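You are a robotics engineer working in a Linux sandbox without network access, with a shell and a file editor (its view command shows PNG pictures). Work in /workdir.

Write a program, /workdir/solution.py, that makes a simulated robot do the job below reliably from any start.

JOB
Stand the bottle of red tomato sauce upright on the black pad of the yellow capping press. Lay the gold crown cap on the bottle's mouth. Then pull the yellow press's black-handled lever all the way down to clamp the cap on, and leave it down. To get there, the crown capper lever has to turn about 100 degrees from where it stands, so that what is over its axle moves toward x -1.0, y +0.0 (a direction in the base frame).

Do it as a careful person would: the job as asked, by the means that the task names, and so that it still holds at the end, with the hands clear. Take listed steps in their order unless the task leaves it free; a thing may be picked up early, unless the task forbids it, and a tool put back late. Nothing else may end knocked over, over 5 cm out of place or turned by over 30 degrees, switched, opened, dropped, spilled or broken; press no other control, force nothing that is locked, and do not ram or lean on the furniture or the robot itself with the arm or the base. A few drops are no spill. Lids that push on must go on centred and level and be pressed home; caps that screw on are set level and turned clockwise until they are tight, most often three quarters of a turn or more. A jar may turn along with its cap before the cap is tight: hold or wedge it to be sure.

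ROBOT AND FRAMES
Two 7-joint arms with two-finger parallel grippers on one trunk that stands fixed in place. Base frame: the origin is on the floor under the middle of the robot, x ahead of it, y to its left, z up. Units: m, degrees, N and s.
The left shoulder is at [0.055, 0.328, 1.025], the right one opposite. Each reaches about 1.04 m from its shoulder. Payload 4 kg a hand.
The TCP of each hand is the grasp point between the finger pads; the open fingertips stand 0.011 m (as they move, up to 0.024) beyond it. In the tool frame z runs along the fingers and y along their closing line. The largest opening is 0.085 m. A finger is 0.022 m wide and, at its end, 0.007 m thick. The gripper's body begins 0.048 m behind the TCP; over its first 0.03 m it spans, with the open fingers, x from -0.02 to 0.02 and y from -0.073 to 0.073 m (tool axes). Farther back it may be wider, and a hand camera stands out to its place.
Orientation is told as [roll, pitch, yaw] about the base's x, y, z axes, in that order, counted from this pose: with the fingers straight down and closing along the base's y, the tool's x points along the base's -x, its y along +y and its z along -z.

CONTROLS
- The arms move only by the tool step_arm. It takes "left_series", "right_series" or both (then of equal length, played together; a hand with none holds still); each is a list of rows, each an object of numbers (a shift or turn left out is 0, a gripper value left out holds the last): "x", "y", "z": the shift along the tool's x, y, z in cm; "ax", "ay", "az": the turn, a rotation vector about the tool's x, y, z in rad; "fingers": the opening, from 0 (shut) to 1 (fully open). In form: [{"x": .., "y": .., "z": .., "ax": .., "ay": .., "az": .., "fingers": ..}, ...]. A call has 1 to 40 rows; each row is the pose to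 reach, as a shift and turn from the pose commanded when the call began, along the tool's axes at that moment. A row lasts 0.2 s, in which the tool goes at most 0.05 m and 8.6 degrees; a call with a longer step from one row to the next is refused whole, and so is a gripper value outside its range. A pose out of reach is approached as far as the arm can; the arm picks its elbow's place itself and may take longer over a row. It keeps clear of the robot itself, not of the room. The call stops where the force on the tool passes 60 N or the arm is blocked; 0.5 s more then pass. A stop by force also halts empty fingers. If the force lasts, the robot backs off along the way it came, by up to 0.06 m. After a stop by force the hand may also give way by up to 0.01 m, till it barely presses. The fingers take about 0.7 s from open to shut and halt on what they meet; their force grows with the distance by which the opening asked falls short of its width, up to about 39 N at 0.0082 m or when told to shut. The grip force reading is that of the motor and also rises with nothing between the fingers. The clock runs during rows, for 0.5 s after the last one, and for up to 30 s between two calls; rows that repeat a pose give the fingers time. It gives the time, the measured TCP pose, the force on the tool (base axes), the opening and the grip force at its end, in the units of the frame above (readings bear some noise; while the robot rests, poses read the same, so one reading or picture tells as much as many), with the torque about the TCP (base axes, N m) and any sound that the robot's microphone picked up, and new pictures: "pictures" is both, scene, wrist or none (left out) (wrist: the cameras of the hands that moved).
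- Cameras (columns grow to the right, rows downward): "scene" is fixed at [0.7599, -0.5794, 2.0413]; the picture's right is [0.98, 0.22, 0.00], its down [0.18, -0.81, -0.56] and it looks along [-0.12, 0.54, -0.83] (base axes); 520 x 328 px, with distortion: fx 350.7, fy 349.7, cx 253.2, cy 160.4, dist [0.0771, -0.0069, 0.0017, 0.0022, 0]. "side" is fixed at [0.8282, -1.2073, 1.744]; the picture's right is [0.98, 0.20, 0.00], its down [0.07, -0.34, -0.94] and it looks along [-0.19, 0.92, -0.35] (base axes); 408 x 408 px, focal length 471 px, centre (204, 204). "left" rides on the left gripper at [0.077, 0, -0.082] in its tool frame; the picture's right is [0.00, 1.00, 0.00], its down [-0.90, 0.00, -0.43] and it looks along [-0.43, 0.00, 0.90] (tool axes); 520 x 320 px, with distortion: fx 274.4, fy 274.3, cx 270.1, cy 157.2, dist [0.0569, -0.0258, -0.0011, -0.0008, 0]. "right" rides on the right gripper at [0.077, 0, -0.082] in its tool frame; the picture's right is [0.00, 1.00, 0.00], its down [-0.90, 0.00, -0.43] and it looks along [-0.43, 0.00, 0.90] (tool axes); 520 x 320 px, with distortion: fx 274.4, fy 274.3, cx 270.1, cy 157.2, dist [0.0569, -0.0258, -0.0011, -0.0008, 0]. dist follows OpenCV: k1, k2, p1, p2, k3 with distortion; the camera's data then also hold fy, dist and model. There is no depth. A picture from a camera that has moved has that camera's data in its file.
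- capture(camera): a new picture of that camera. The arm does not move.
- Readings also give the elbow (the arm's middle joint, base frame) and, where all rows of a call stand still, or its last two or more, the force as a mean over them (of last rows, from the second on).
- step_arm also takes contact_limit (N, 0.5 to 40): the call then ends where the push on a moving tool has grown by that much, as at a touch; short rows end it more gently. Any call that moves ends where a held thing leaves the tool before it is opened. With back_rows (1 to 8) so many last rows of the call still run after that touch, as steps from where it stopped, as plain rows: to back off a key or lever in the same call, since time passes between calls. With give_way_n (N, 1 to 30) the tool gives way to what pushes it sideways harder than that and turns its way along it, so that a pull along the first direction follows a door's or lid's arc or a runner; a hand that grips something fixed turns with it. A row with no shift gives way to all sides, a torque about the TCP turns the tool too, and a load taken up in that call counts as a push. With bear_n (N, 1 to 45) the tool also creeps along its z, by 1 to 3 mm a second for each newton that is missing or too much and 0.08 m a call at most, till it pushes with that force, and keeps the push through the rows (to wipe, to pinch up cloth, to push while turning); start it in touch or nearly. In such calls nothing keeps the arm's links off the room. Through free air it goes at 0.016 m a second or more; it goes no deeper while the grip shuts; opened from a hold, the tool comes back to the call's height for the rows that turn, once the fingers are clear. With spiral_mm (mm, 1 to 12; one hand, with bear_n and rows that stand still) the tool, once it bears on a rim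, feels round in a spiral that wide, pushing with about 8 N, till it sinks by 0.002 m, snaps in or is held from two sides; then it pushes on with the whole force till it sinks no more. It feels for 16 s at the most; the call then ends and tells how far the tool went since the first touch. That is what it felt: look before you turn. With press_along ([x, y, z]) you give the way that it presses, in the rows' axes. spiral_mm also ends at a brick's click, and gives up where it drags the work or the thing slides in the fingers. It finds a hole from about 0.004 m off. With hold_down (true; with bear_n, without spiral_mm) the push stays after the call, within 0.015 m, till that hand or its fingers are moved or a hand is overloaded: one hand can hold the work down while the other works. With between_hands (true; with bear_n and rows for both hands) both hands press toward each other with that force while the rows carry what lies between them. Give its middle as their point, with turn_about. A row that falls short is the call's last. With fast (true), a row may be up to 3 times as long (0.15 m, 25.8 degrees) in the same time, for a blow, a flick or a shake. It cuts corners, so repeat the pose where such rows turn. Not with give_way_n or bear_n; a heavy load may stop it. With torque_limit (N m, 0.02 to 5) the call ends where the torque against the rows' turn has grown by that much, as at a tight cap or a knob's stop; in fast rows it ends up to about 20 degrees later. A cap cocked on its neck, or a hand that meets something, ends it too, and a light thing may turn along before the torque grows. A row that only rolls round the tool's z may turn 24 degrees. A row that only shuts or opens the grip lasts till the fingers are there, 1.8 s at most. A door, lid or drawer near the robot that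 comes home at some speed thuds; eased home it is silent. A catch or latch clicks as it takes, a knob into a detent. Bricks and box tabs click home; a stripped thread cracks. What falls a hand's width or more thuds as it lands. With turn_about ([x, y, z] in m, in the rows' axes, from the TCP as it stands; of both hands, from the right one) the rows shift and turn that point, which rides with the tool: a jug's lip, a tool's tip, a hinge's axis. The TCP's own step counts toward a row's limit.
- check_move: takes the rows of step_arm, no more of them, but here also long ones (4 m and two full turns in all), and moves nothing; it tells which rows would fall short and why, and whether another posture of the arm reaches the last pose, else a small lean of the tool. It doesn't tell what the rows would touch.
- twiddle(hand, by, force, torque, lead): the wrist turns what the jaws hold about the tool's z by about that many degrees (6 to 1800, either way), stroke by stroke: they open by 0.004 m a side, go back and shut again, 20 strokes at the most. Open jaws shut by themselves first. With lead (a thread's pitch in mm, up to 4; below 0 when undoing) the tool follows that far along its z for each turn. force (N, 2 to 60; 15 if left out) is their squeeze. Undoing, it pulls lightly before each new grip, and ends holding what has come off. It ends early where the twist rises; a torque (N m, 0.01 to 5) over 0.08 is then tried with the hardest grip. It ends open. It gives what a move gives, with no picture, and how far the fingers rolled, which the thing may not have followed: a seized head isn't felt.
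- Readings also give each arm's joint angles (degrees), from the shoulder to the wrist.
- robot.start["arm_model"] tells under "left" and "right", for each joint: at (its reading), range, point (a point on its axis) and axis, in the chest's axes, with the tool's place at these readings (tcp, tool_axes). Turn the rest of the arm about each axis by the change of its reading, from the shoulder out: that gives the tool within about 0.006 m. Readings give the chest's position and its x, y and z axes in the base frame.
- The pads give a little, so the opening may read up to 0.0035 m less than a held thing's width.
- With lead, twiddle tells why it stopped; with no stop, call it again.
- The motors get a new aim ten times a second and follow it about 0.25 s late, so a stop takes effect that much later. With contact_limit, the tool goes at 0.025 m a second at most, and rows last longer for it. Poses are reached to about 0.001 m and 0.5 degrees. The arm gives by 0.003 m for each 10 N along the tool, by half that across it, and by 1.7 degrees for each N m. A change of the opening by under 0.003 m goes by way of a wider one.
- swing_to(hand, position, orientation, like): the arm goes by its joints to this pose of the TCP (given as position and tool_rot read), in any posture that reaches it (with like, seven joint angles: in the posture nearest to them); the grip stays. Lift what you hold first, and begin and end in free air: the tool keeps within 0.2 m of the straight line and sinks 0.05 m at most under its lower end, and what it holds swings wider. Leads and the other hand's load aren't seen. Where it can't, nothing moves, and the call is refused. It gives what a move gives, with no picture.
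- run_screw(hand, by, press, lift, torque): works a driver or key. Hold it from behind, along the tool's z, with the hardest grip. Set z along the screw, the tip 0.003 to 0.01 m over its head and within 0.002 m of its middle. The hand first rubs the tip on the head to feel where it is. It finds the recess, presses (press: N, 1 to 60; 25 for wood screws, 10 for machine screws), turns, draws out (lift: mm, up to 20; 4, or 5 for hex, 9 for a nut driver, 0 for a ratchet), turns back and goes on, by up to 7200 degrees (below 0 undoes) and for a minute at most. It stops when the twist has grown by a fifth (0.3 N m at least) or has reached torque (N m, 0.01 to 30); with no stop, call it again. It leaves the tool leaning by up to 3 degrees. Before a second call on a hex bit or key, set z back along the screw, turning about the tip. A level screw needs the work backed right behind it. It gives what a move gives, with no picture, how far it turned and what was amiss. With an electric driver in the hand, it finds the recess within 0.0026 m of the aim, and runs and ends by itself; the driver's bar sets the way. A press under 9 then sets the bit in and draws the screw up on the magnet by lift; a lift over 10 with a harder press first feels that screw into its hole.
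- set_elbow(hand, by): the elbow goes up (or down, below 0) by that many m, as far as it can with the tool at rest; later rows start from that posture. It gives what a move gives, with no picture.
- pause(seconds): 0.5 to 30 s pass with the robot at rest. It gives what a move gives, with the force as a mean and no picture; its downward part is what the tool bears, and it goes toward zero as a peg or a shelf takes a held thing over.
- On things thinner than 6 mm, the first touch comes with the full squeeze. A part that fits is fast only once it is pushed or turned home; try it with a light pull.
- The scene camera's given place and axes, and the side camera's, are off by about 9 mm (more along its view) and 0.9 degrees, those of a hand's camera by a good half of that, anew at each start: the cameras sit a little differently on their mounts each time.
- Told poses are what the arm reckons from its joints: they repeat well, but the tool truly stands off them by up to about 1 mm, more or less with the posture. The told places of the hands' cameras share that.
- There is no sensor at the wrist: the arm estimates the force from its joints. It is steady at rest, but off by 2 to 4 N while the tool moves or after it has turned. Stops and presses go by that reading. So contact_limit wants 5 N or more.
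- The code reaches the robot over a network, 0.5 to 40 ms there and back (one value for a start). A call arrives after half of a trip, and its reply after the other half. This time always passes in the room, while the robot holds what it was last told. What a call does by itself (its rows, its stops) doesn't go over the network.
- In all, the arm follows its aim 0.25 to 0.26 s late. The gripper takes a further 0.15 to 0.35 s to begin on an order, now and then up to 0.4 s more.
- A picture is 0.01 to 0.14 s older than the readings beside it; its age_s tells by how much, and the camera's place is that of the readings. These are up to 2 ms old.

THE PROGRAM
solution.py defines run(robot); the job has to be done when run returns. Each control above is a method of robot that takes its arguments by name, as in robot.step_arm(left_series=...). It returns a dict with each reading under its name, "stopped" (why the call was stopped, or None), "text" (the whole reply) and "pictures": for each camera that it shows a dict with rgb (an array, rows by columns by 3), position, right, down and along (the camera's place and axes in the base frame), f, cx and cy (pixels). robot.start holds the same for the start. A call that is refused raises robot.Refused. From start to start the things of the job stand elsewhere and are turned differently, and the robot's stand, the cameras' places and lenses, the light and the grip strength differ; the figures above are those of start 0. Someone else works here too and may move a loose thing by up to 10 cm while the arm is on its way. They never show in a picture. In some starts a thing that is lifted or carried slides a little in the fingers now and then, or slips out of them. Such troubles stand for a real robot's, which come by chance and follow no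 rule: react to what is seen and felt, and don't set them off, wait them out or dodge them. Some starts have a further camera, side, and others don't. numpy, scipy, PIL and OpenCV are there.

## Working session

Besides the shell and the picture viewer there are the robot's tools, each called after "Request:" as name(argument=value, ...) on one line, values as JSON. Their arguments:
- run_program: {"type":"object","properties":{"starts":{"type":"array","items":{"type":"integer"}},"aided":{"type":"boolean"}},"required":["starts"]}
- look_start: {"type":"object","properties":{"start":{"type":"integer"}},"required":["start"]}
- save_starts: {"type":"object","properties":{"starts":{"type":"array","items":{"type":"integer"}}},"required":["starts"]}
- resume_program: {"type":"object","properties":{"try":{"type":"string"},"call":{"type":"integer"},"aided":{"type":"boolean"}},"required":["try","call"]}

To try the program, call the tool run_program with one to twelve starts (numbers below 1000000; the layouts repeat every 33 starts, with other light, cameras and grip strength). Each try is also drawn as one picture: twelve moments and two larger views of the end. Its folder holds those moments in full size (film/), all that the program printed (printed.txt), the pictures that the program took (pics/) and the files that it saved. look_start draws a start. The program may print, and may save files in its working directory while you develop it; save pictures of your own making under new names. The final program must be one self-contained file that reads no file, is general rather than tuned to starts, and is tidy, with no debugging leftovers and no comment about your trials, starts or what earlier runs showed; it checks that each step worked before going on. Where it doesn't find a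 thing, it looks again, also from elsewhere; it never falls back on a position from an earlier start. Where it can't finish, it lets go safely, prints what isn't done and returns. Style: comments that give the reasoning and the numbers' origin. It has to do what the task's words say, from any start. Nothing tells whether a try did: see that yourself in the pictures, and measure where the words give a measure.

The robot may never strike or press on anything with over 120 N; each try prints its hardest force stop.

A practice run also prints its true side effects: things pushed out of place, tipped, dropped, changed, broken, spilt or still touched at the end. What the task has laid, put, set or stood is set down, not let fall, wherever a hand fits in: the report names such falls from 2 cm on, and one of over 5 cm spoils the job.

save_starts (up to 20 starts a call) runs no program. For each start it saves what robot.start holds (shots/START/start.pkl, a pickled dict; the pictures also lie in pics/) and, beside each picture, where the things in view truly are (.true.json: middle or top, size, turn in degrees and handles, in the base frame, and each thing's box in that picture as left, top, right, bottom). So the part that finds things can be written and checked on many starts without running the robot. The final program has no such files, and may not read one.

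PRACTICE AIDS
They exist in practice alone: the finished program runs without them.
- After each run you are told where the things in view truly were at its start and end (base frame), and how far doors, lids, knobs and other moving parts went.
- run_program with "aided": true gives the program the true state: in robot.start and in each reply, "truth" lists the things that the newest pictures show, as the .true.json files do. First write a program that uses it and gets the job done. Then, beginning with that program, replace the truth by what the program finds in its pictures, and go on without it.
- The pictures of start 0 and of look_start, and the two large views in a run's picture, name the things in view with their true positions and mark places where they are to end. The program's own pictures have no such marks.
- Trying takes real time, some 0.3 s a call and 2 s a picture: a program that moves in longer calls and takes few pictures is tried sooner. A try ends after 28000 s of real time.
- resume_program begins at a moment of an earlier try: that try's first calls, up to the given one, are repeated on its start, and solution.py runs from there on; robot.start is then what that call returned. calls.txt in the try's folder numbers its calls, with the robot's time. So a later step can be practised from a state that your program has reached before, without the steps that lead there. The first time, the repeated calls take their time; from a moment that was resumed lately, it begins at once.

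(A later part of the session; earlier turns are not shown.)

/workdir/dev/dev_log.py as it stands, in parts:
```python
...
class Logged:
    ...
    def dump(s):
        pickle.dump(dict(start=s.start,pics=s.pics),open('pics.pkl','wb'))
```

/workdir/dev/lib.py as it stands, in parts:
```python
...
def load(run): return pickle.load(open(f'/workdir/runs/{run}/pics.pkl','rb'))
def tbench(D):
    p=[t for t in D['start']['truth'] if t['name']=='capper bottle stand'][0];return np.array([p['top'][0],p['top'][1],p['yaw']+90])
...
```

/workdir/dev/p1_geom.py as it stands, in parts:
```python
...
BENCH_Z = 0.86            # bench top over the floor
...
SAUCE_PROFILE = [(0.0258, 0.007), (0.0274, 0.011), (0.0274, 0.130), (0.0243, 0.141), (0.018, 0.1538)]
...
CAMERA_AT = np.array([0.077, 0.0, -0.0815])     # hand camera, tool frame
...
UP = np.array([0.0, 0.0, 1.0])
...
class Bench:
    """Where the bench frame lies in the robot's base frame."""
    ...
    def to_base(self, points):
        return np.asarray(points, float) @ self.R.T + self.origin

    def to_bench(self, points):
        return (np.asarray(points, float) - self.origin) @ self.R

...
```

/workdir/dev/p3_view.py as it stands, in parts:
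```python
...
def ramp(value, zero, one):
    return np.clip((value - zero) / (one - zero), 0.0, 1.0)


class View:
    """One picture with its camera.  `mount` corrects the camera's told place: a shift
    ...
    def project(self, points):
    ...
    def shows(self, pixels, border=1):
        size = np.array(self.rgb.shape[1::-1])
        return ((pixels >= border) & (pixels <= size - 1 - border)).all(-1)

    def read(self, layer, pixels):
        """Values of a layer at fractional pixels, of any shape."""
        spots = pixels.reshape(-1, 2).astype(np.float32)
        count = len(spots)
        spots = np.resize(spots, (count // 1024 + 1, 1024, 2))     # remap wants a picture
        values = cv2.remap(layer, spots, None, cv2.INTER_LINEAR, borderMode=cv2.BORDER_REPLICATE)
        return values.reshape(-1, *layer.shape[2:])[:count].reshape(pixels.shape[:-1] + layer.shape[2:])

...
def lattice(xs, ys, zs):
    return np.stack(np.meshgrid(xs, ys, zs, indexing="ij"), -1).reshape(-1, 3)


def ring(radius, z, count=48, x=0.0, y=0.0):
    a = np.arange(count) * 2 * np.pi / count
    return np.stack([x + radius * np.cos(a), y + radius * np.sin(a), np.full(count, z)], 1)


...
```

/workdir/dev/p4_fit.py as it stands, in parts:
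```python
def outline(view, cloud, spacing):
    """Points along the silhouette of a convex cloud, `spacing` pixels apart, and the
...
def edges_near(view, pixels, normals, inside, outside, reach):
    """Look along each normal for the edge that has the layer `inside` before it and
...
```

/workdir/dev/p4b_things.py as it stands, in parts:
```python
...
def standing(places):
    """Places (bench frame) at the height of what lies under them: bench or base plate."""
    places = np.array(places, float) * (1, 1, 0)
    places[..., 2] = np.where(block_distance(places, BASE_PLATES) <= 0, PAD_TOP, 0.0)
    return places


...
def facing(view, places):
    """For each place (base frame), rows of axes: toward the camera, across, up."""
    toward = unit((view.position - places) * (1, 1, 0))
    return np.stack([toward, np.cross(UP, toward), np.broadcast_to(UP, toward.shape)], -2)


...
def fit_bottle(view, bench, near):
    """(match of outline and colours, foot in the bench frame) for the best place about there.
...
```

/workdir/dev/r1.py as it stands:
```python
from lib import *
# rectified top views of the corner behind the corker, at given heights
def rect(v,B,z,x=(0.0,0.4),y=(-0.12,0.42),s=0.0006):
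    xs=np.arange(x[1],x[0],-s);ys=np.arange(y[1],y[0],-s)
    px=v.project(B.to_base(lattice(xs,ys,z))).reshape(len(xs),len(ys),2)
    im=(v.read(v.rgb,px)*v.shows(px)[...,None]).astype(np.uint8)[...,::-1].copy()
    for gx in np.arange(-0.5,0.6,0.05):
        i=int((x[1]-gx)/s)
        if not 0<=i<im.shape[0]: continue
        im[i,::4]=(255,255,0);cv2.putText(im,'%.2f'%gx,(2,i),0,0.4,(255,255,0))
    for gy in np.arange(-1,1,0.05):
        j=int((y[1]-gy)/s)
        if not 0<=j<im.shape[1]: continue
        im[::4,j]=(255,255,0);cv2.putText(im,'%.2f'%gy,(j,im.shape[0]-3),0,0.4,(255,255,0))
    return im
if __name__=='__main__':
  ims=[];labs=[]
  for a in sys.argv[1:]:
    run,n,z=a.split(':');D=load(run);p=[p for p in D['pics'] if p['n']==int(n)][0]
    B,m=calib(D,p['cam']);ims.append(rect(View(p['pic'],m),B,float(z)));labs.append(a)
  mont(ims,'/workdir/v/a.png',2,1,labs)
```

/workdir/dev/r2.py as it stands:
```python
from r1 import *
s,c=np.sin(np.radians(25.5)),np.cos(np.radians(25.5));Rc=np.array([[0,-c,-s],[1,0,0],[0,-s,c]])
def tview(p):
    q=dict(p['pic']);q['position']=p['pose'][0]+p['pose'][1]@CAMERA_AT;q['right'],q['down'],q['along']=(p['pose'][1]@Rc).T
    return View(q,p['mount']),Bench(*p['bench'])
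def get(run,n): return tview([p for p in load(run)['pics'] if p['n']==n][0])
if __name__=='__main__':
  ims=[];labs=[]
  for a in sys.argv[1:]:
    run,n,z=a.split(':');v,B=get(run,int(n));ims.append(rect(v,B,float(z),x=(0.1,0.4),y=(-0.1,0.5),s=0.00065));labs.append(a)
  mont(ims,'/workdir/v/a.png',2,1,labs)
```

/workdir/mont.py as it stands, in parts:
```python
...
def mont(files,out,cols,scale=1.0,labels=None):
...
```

```bash
cd /workdir; python3 rs.py 020 | sed 's/ n=[0-9] wine \[[^]]*\]//g'; for s in 28 30; do echo; grep -v "press_edges\|force\|cap_spots\|fit_cap" runs/020_start$s/detail.txt | sed -n '9,44p' | cut -c1-150; done
```

```text
020_26 calr[0.3 -0.6 -0.3] L calr[0.8 -0.4 -0.2] B[-2 1 10]e[2.5 -0.4 0. ] L call[-0.5 3.5 -0.1] chk[1.5 0.1 0. ] C[-1 1 230]e[1.8 -1. 0. ] P103.7 | REFUSED swing_to lay_cap/begin_work/cal/calibrate/begin/swing/swing it found no way there; nothing moved / calls 186 cpu 12
020_27 calr[-0.1 -0. -360.2] L calr[0.3 -0.3 -360.4] B[-1 1 10]e[1.7 -0.2 0. ] L DROP L chk[1.4 -0.9 0. ] C[-1 -0 230]e[5.2 0. 0. ] P103.6 | calls 156 cpu 13
020_28 calr[1.2 0.8 0. ] L calr[0.6 1.1 -0.3] B[-4 -1 10]e[2.4 1.2 0. ] L chk[0.8 2.2 0. ] C[-2 -1 230]e[0.9 1. 0. ] call[0.2 0.1 -0.2] P103.6 | calls 155 cpu 11
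020_29 call[-0.7 0.4 -0. ] L call[-0.6 0.6 -0.1] B[3 -1 10]e[0.1 0.1 0. ] B[2 0 10]e[0.6 -0.7 0. ] L chk[1. -2.3 0. ] C[0 0 230]e[0.5 -0.5 0. ] P103.6 | calls 165 cpu 14
020_30 calr[0.4 -1.2 -0.2] L calr[-0.9 -0.8 -0.8] B[-5 1 10]e[4.6 0.5 0. ] L call[-0.6 0.3 -0.2] chk[1.6 0.4 0. ] C[-1 1 230]e[3.1 0.8 0. ] P103.6 | REFUSED swing_to lay_cap/begin_work/cal/calibrate/begin/swing/swing it found no way there; nothing moved / calls 180 cpu 11
020_32 call[0.5 0.7 -0. ] L call[0.2 0.9 -0.2] B[200 -240 -0]e[4.8 1. 0. ] B[-6 -5 10]e[-0.3 -0.2 0. ] B[0 0 10]e[0.9 1.6 0. ] L chk[-1.9 -1.1 0. ] C[0 0 230]e[0.3 0.8 0. ] P103.5 | calls 186 cpu 17
020_58 calr[-0.9 0.3 -0.2] L calr[-0.6 0.6 -0.4] B[-1 -0 10]e[0.5 0. 0. ] L call[-2.3 2. -0.4] SLIDE L chk[-0.1 -0.7 0. ] C[-4 -1 230]e[1.3 -0.5 0. ] P103.7 | calls 200 cpu 16
020_64 calr[1.5 0.1 0.1] L calr[1.8 0.3 -0.1] B[-1 1 10]e[2.4 0.2 0. ] L SLIDE SLIDE L chk[1.9 1.8 0. ] C[0 0 230]e[1.5 1. 0. ] call[-2.8 -2. -0.3] P103.5 | calls 187 cpu 21

#27 t=45 look_at  (0.6s)
       spot_bottle 0.82 [  75. -247.    0.]
#27 t=45 search_bottle true [  74. -255.   -0.] tilt 0 err [1.5 7.4 0. ] (1.4s)
#44 t=70 calibrate right True [ 0.6  1.1 -0.3] n=8 wine [328. 405.   8. 105.]
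#50 t=82 begin_work ('right', 246) (3.0s)
       spot_bottle 0.99 [  69. -254.    0.]
       fit_bottle 0.93
       fit_bottle 0.93
#51 t=82 measure_bottle [  76.7 -253.7    0. ] true [  74. -255.   -0.] tilt 0 err [3.2 0.8 0. ] (0.2s)
       spot_bottle 0.91 [ 100. -260.    0.]
       fit_bottle 0.69
       fit_bottle 0.69
#53 t=84 measure_bottle [  78.9 -253.9    0. ] true [  74. -255.   -0.] tilt 0 err [5.4 0.6 0. ] (0.2s)
#54 t=86 approach [-2.1 -7.5  0. ] (0.4s)
       grip 0.0608
       spot_bottle 0.97 [-7. -2. 10.]
       fit_bottle 0.87
       fit_bottle 0.86
#81 t=119 measure_bottle [-1.2  0.5 10. ] true [-4. -1. 10.] tilt 0 err [2.4 1.2 0. ] (0.1s)
#81 t=119 carry_bottle  (0.2s)
#86 t=127 begin_work ('right', 149) (0.3s)
#87 t=127 look_at  (0.4s)
#87 t=127 measure_cap [-31.3 145.7   0. ]  true [-31. 147.   0.] tilt 0 err [-0.2 -1.4 -0. ] (0.1s)
#92 t=137 begin_work ('right', 228) (0.9s)
#93 t=137 measure_cap [-32. 148.   0.]  true [-31. 147.   0.] tilt 0 err [-0.9  0.9 -0. ] (0.0s)
#95 t=140 measure_cap [-32.  147.7   0. ]  true [-31. 147.   0.] tilt 0 err [-0.9  0.6 -0. ] (0.0s)
#96 t=141 approach [0.9 1.9 0. ] (0.1s)
       grip 0.0312
#100 t=147 carry_cap True w=0.0312 (0.0s)
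#101 t=148 carry_cap True w=0.0312 (0.0s)
       spot_bottle 0.82 [ 0.  6. 10.]
       fit_bottle 0.57
       fit_bottle 0.57
#102 t=148 measure_bottle [-2.7  1.4 10. ] true [-4. -1. 10.] tilt 0 err [0.8 2.2 0. ] (0.2s)
#104 t=152 carry_cap True w=0.0312 (0.0s)
#108 t=157 measure_cap [ -1.3   0.3 230. ]  true [ -2.  -1. 230.] tilt 0 err [0.9 1.  0. ] (0.1s)

#23 t=36 look_at  (0.5s)
       spot_bottle 0.85 [ 239. -183.    0.]
#23 t=36 search_bottle true [ 243. -181.   -0.] tilt 0 err [-4.2 -2.1  0. ] (1.2s)
#38 t=57 calibrate right True [-0.9 -0.8 -0.8] n=8 wine [280. 403.   5. 103.]
#42 t=64 begin_work ('right', 262) (2.6s)
       spot_bottle 0.93 [ 247. -175.    0.]
       fit_bottle 0.82
       fit_bottle 0.82
#43 t=64 measure_bottle [ 248.5 -176.8    0. ] true [ 243. -181.   -0.] tilt 0 err [5.3 4.2 0. ] (0.1s)
       spot_bottle 0.91 [ 264. -173.    0.]
       fit_bottle 0.68
       fit_bottle 0.68
#45 t=66 measure_bottle [ 248.3 -178.1    0. ] true [ 243. -181.   -0.] tilt 0 err [5.  2.9 0. ] (0.2s)
#46 t=68 approach [10.1 -3.1  0. ] (0.3s)
       grip 0.0596
       spot_bottle 0.93 [-5.  1. 10.]
       fit_bottle 0.82
       fit_bottle 0.82
#78 t=109 measure_bottle [-0.4  1.3 10. ] true [-5.  1. 10.] tilt 0 err [4.6 0.5 0. ] (0.2s)
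#78 t=109 carry_bottle  (0.3s)
#82 t=114 begin_work ('right', 158) (0.2s)
#83 t=114 look_at  (0.3s)
#83 t=114 measure_cap [ 17.7 112.8   0. ]  true [ 21. 116.   0.] tilt 0 err [-3.5 -3.1 -0. ] (0.0s)
#123 t=186 calibrate left True [-0.6  0.3 -0.2] n=4 wine [285. 400.   5. 105.]
#130 t=199 begin_work ('left', 178) (2.6s)
#131 t=199 measure_cap [ 20.5 115.8   0. ]  true [ 21. 116.   0.] tilt 0 err [-0.7 -0.2 -0. ] (0.0s)
#133 t=201 measure_cap [ 21.2 116.1   0. ]  true [ 21. 116.   0.] tilt 0 err [ 0.   0.1 -0. ] (0.0s)
#134 t=202 approach [ 4.8 -0.2  0. ] (0.1s)
       grip 0.0313
#138 t=209 carry_cap True w=0.0313 (0.0s)
#139 t=210 carry_cap True w=0.0313 (0.0s)
       spot_bottle 0.83 [18.  7. 10.]
       fit_bottle 0.62
       fit_bottle 0.61
#140 t=210 measure_bottle [-3.3  1.1 10. ] true [-5.  1. 10.] tilt 0 err [1.6 0.4 0. ] (0.2s)
#142 t=215 carry_cap True w=0.0313 (0.0s)
```

```bash
cd /workdir/dev; cat > c15.py <<'E'
from r2 import *
def data():
    out=[]
    for run in sorted(os.listdir('../runs')):
        if run[:3] not in('016','019','020'): continue
        D=load(run);TB=Bench(*tbench(D))
        for p in D['pics']:
            t=p['truth'].get('sauce bottle');tag=p['tag']
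            kind='app' if 'stand_bottle/approach' in tag else 'post' if 'carry_bottle' in tag else 'chk' if ('put_cap_on' in tag and p['pose'][0][2]<1.0) else None
            if kind is None or t is None or p['pose'] is None: continue
            out.append((run,p['n'],kind,{k:p[k] for k in('pic','pose','mount','bench')},np.array(t['centre'])-0.11*UP))
    return out
if __name__=='__main__':
    X=data();pickle.dump(X,open('bdata.pkl','wb'));print(len(X))
    ims=[];labs=[]
    for run,n,kind,p,foot in X:
        if (run,n) in(('020_start30',43),('020_start30',45),('020_start30',78),('020_start28',53),('019_start23',54),('020_start58',-1),('019_start24',49)):
            v,B=tview(p);sauce=np.vstack([ring(r,z) for r,z in SAUCE_PROFILE]);pts,nr=outline(v,foot+sauce,5.0);px=v.project(pts)
            im=cv2.resize(p['pic']['rgb'][...,::-1],None,fx=3,fy=3,interpolation=cv2.INTER_CUBIC)
            for u in px: cv2.circle(im,tuple(int(a) for a in (u+0.5)*3),1,(0,255,0),-1)
            c=int(np.clip(px[:,0].mean()*3,300,1260));ims.append(im[:,c-300:c+300].copy());labs.append('%s %d'%(run,n))
    mont(ims,'/workdir/v/a.png',3,1,labs)
E
python3 c15.py
```

```text
107
```

View /workdir/v/a.png

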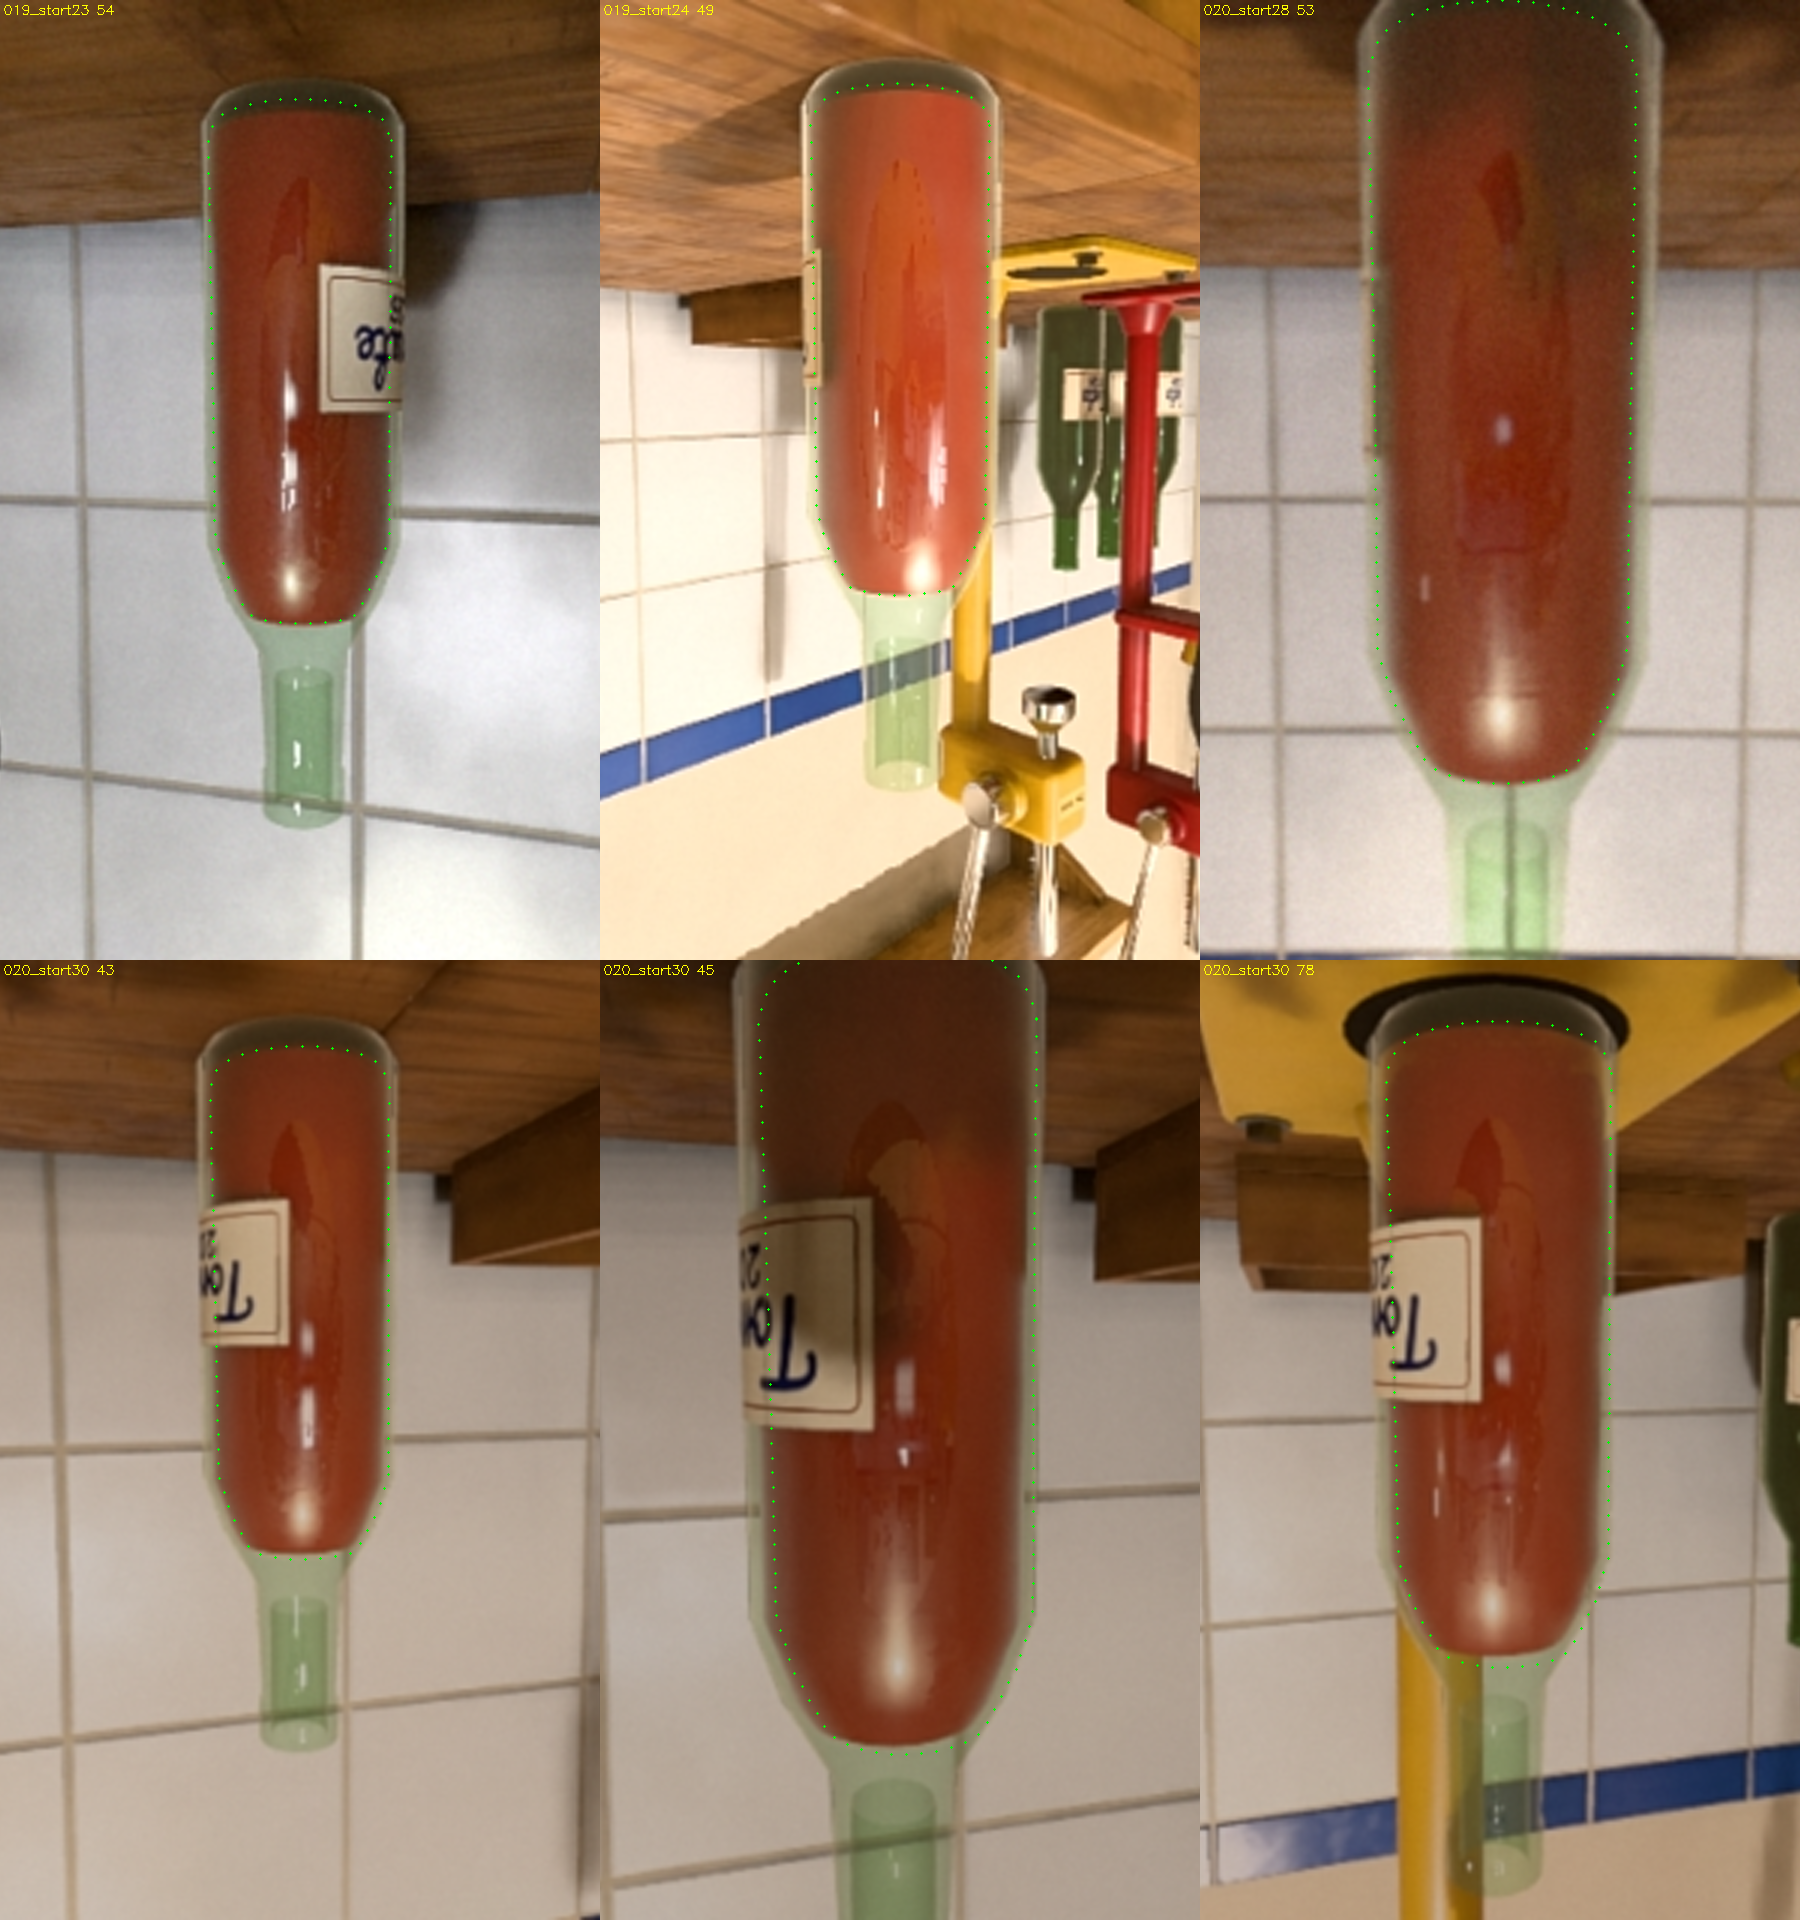

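```bash
cd /workdir/dev; cat > c16.py <<'E'
from r2 import *
X=pickle.load(open('bdata.pkl','rb'))
def fit2(view,bench,near,zs,ws,prof=SAUCE_PROFILE,fs=0.7):
    sauce=np.vstack([ring(r,z) for r,z in prof])
    foot=bench.to_base(near)
    shifts=lattice(np.arange(-0.04,0.041,0.004),np.arange(-0.016,0.017,0.001),0.0)@facing(view,foot)
    points,normals=outline(view,foot+sauce,4.0)
    pixels=view.project(points+shifts[:,None])
    step=view.read(view.tint,pixels+2.5*normals)-view.read(view.tint,pixels-2.5*normals)
    foot=foot+shifts[np.argmax((np.clip(step,0,0.1)*view.shows(pixels)).mean(1))]
    inside,outside=ramp(view.tint,-0.02,-0.07),ramp(view.tint,-0.07,-0.02)
    z0=BENCH_Z+standing(bench.to_bench(foot))[2];foot[2]=z0;w=0
    for reach in(4,3,2):
        points,normals=outline(view,foot+sauce,2.0);pixels=view.project(points)
        d,clear=edges_near(view,pixels,normals,inside,outside,reach)
        if clear.sum()<10: break
        side=np.abs(normals[:,0])
        def err(s): return (((view.project(points+s[:3])-pixels)*normals).sum(1)+s[3]*1000*side-d)[clear]
        s=least_squares(lambda s:np.r_[err(s),s[:2]/0.01,(s[2]+foot[2]-z0)/zs,s[3]/ws],np.zeros(4),loss='cauchy',f_scale=fs,x_scale=0.001).x
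        foot=foot+s[:3];w=s[3]
    return foot,w*1000,foot[2]-z0
if __name__=='__main__':
  V=[(run,n,kind,*tview(p),foot) for run,n,kind,p,foot in X];kinds=[]
  for i,(run,n,kind,v,B,foot) in enumerate(V):
    if kind=='app': kind='far' if np.linalg.norm((v.position-foot)[:2])>0.21 else 'near'
    kinds.append(kind)
  kinds=np.array(kinds)
  def rep(name,f):
    E=[]
    for run,n,kind,v,B,foot in V:
        r=f(v,B,B.to_bench(foot)+(0.003,-0.002,0));E.append(np.r_[(facing(v,foot)@(r[0]-foot))[:2]*1e3*(-1,1),r[1],r[2]*1e3])
    E=np.array(E);print('%-18s'%name,' | '.join('%s %.1f±%.1f mx%.1f w%.1f z%.1f'%(k,E[kinds==k,0].mean(),E[kinds==k,0].std(),np.abs(E[kinds==k,0]).max(),E[kinds==k,2].mean(),E[kinds==k,3].mean()) for k in('far','near','post','chk')),'lat %.1f'%E[:,1].std());return E
  rep('now',lambda v,B,n:(B.to_base(fit_bottle(v,B,n)[1]),0,0))
  for zs in(0.0003,0.001,0.003):
    for ws in(0.00002,0.0003,0.002): rep('%g %g'%(zs,ws),lambda v,B,n:fit2(v,B,n,zs,ws))
E
python3 c16.py
```

```text
now                far 1.0±2.8 mx11.1 w0.0 z0.0 | near 1.2±2.5 mx7.8 w0.0 z0.0 | post 1.7±1.9 mx7.0 w0.0 z0.0 | chk 0.6±2.0 mx3.7 w0.0 z0.0 lat 1.2
0.0003 2e-05       far 1.3±2.5 mx9.4 w0.1 z0.8 | near 1.5±2.5 mx8.1 w0.0 z1.2 | post 1.9±2.0 mx7.5 w0.2 z0.9 | chk 0.4±1.8 mx4.0 w0.0 z0.4 lat 1.2
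0.0003 0.0003      far 2.6±4.9 mx29.6 w0.5 z0.8 | near 1.9±2.5 mx7.9 w0.2 z1.4 | post 2.0±2.3 mx6.5 w0.4 z0.8 | chk 3.2±7.1 mx21.1 w0.5 z0.2 lat 1.3
0.0003 0.002       far 2.4±4.1 mx23.8 w0.5 z0.8 | near 2.1±2.8 mx10.4 w0.2 z1.5 | post 2.2±2.8 mx9.6 w0.4 z0.9 | chk 3.2±7.2 mx21.1 w0.4 z0.2 lat 1.2
0.001 2e-05        far 1.3±2.5 mx9.3 w0.1 z0.8 | near 1.5±2.4 mx8.1 w0.0 z1.3 | post 1.9±2.0 mx7.0 w0.2 z1.0 | chk 0.4±2.2 mx4.7 w0.0 z0.4 lat 1.2
0.001 0.0003       far 2.4±4.2 mx24.7 w0.4 z0.8 | near 1.9±2.5 mx8.4 w0.2 z1.4 | post 2.1±2.5 mx6.7 w0.4 z0.9 | chk 2.8±6.1 mx17.8 w0.4 z0.3 lat 1.2
0.001 0.002        far 2.6±4.3 mx25.7 w0.5 z0.8 | near 2.2±2.8 mx10.4 w0.2 z1.5 | post 2.4±3.2 mx11.4 w0.5 z1.0 | chk 3.0±6.9 mx19.9 w0.4 z0.3 lat 1.3
0.003 2e-05        far 1.3±2.4 mx9.0 w0.1 z0.8 | near 1.6±2.5 mx8.5 w0.0 z1.3 | post 1.9±1.9 mx6.9 w0.2 z1.0 | chk 0.2±2.4 mx5.1 w0.0 z0.5 lat 1.2
0.003 0.0003       far 2.7±4.7 mx28.9 w0.5 z0.9 | near 2.2±2.8 mx8.5 w0.2 z1.5 | post 2.1±2.6 mx7.0 w0.4 z0.9 | chk 2.6±6.3 mx18.0 w0.3 z0.4 lat 1.3
0.003 0.002        far 2.2±3.0 mx15.0 w0.4 z0.7 | near 2.3±2.8 mx9.6 w0.2 z1.6 | post 2.4±3.1 mx11.0 w0.5 z0.9 | chk 2.7±6.5 mx18.3 w0.3 z0.4 lat 1.3
```

```bash
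cd /workdir/dev; cat > c17.py <<'E'
from c16 import *
last=None
for run,n,kind,p,foot in X:
    v,B=tview(p);f,w,z=fit2(v,B,B.to_bench(foot)+(0.003,-0.002,0),0.003,0.00002)
    e=(facing(v,foot)@(f-foot))[:2]*1e3*(-1,1)
    if run!=last: print('\n',run,'mount',p['mount'][:3]*1e3,np.degrees(p['mount'][3:]),end=' ');last=run
    print('| %s %.0f: %.1f %.1f z%.1f'%(kind[0],100*np.linalg.norm((v.position-foot)[:2]),*e,z*1e3),end=' ')
E
python3 c17.py
```

```text
 016_start11 mount [-0.54 -0.88 11.11] [ 0.03 -0.08 -0.31] | a 25: -0.7 -0.6 z0.8 | a 18: -1.8 -1.2 z1.4 | p 22: -1.4 -2.3 z1.0 
 016_start12 mount [ -2.78  -1.03 -11.95] [-0.04 -0.39  1.15] | a 28: -1.2 0.5 z-1.4 | a 20: -2.0 0.6 z-1.7 | p 24: -1.8 0.6 z-1.7 
 016_start13 mount [ 0.33 -1.13 14.9 ] [-0.29  0.73  0.03] | a 24: 5.9 -2.6 z0.7 | a 25: 5.3 -2.4 z0.7 | a 17: 6.2 -1.8 z1.7 | p 21: 6.9 -3.2 z2.7 
 016_start14 mount [  4.39  -2.34 -10.08] [-0.07 -0.42  0.96] | a 27: 4.2 2.5 z3.0 | a 19: 4.3 2.5 z2.9 | p 24: 5.0 2.4 z1.6 | a 28: 4.3 2.4 z2.2 | a 20: 4.1 2.2 z1.6 | p 24: 4.3 3.0 z1.1 
 016_start15 mount [-4.39  3.1   5.34] [0.34 0.07 0.02] | a 25: 0.4 0.6 z0.8 | a 26: 0.4 0.3 z1.1 | a 18: -0.9 0.5 z0.4 | p 22: 0.5 0.0 z1.2 
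 016_start17 mount [-1.64  0.47 -0.34] [ 0.07  0.1  -0.31] | a 26: 1.7 2.2 z1.1 | a 19: -0.0 1.8 z1.1 | p 23: 0.3 0.5 z0.9 
 016_start18 mount [ 5.9  -4.48 -2.22] [-0.64  0.18 -0.32] | a 26: 0.0 0.4 z0.1 | a 19: 0.4 0.7 z0.0 | p 23: 0.4 -0.7 z-0.4 
 016_start19 mount [-6.05 -3.56 12.32] [-0.16  0.31  0.19] | a 25: 0.5 0.2 z0.3 | a 25: 0.4 0.2 z0.5 | a 17: 0.3 0.1 z1.0 | p 21: 0.8 0.3 z0.8 
 016_start20 mount [ 1.54  5.   -0.34] [ 0.33 -0.1  -0.07] | a 25: -0.6 -1.3 z0.8 | a 27: -0.9 -0.9 z1.0 | a 19: -1.4 -1.5 z0.7 | p 23: -0.2 -0.8 z0.6 
 016_start9 mount [-1.96  6.27  5.39] [0.26 0.52 0.14] | a 26: -0.1 0.6 z0.5 | a 26: 0.1 0.4 z0.4 | a 18: -0.1 1.0 z0.8 | p 22: 0.9 0.1 z1.1 
 019_start10 mount [-1.18  4.24  2.51] [ 0.58 -0.64  0.22] | a 27: 2.3 0.9 z0.9 | a 18: 2.3 1.3 z1.0 | p 23: 2.4 -1.2 z0.9 
 019_start16 mount [ 4.07  2.92 -1.98] [-0.12 -0.32  0.02] | a 27: 1.3 0.3 z1.2 | a 19: 1.7 1.5 z1.4 | p 23: 2.7 0.5 z1.5 
 019_start21 mount [-0.31 -2.07  0.88] [-0.21  0.83  0.63] | a 27: 1.6 -1.9 z1.3 | a 19: 1.2 -1.5 z1.5 | p 23: 1.5 -1.1 z1.5 
 019_start22 mount [-1.02  0.3   3.3 ] [ 0.36 -0.31  0.46] | a 27: 1.8 0.6 z0.4 | a 19: 0.4 -0.1 z0.7 | p 23: 0.9 0.8 z0.9 
 019_start23 mount [ 0.32 -0.45  5.83] [0.27 0.29 0.34] | a 28: 3.7 -0.1 z1.4 | a 26: 3.7 -0.6 z1.5 | a 18: 3.2 -0.8 z1.7 | p 22: 3.1 0.0 z1.7 
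 019_start24 mount [1.47 3.24 1.94] [-0.27  0.65  0.21] | a 27: 1.0 -1.1 z0.8 | a 18: 0.3 -0.5 z0.6 | p 23: 2.4 -1.5 z0.9 | a 26: 1.2 -0.7 z0.6 | a 19: 0.1 -0.7 z0.4 | p 22: 2.9 -1.0 z0.9 
 019_start25 mount [-1.22  2.41  5.8 ] [-0.17 -0.58  0.32] | a 27: 2.1 0.7 z1.1 | a 18: 1.3 0.3 z1.2 | p 22: 1.8 0.6 z1.2 
 019_start31 mount [-0.27  5.37  0.99] [-0.08 -0.   -0.04] | a 27: 2.2 -0.7 z0.8 | a 19: 0.5 -0.6 z1.1 | p 23: 2.2 -0.4 z0.3 
 020_start26 mount [ 1.62 -1.42 -6.94] [-0.16  0.01  0.04] | a 27: 2.1 -0.0 z1.2 | a 19: 2.3 0.6 z1.1 | p 23: 3.8 0.9 z1.6 | c 23: 0.0 -2.6 z0.1 
 020_start27 mount [-3.11  2.02  4.8 ] [ 0.25 -0.13  0.67] | a 27: 2.3 0.4 z0.8 | a 18: 2.0 0.9 z1.1 | p 22: 1.9 -0.0 z1.4 | c 22: 1.7 0.7 z0.0 
 020_start28 mount [1.98 2.9  7.45] [ 0.38  0.02 -0.04] | a 26: 1.5 -1.7 z-0.3 | a 18: 3.5 -1.6 z1.8 | p 22: 2.5 -1.9 z-0.3 | c 22: 2.9 -2.7 z-0.6 
 020_start29 mount [-1.73 -1.16  7.73] [-0.82  0.02  0.03] | a 26: -1.4 0.6 z0.9 | a 18: -1.1 0.1 z0.7 | p 22: -0.6 -0.5 z0.7 | a 26: -0.1 -0.5 z1.0 | a 18: -1.7 -0.1 z0.4 | p 22: 0.1 0.2 z1.2 | c 22: 1.8 0.8 z-0.2 
 020_start30 mount [ 1.68  2.08 11.59] [-0.22  0.21  0.81] | a 26: 2.5 1.2 z-0.8 | a 17: 1.8 2.4 z-0.7 | p 21: 4.2 1.8 z-1.0 | c 23: 1.4 0.1 z-0.4 
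 020_start32 mount [0.59 1.15 6.5 ] [-0.04  0.54  0.06] | a 26: 2.3 -0.3 z1.3 | a 17: 6.9 0.9 z5.1 | p 21: 4.6 -1.7 z2.4 | a 25: 2.1 -0.7 z1.5 | a 17: 8.5 0.0 z6.3 | p 21: 1.8 -0.5 z1.5 | a 22: -9.0 -2.0 z-0.0 | a 19: 2.1 -0.6 z1.5 | p 22: 2.4 -1.2 z1.6 | c 22: -1.2 -1.0 z2.0 
 020_start58 mount [-2.22  1.91 -1.51] [0.2  0.32 0.23] | a 27: 2.1 0.2 z0.5 | a 19: 1.9 0.2 z1.5 | p 23: -0.1 -0.1 z0.2 | c 24: -5.1 -0.9 z1.2 
 020_start64 mount [-1.05 -4.32 10.43] [-0.28  0.27 -0.46] | a 26: 3.5 -0.4 z1.1 | a 17: 2.4 -0.7 z1.3 | p 22: 3.7 -0.7 z1.5 | c 22: -0.2 -1.0 z1.8 
```

```bash
cd /workdir/dev; cat > c18.py <<'E'
from r2 import *
def toolview(pic,mount=None):
    q=dict(pic);q['position']=CAMERA_AT;q['right'],q['down'],q['along']=Rc.T;return View(q,mount)
if __name__=='__main__':
  ims=[];labs=[]
  for run in('020_start30','020_start26','019_start24'):
    D=load(run);P=[p for p in D['pics'] if 'calibrate' in p['tag']];P=[p for p in P if p['cam']==P[0]['cam']]
    m=[p for p in D['pics'] if p['cam']==P[0]['cam']][-1]['mount']
    print([p['width'] for p in P])
    for rgb in(P[0]['pic']['rgb'],np.median([p['pic']['rgb'] for p in P],0).astype(np.uint8)):
        v=toolview(P[0]['pic'],m);im=cv2.resize(rgb[150:,:,::-1],None,fx=3,fy=3,interpolation=cv2.INTER_CUBIC)
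        w=P[0]['width']/2
        for s in(-1,1):
            for x in(-0.011,0.011):
                for u in v.project(lattice(x,s*w,np.linspace(-0.026,0.011,12))): cv2.circle(im,(int((u[0]+.5)*3),int((u[1]-150+.5)*3)),1,(0,255,0),-1)
            for u in v.project(lattice(np.linspace(-0.011,0.011,6),s*w,0.011)): cv2.circle(im,(int((u[0]+.5)*3),int((u[1]-150+.5)*3)),1,(0,255,0),-1)
        ims.append(np.hstack([im[:,150:650],im[:,1000:1450]]));labs.append(run)
  mont(ims,'/workdir/v/a.png',2,1,labs)
E
python3 c18.py
```

```text
[0.0853, 0.0853, 0.0853, 0.0853, 0.0853, 0.0853, 0.0853, 0.0853]
[0.0851, 0.0851, 0.0851, 0.0851, 0.0851, 0.0851, 0.0851, 0.0851]
[0.0851, 0.0851, 0.0851, 0.0851, 0.0851, 0.0851, 0.0851, 0.0851]
```

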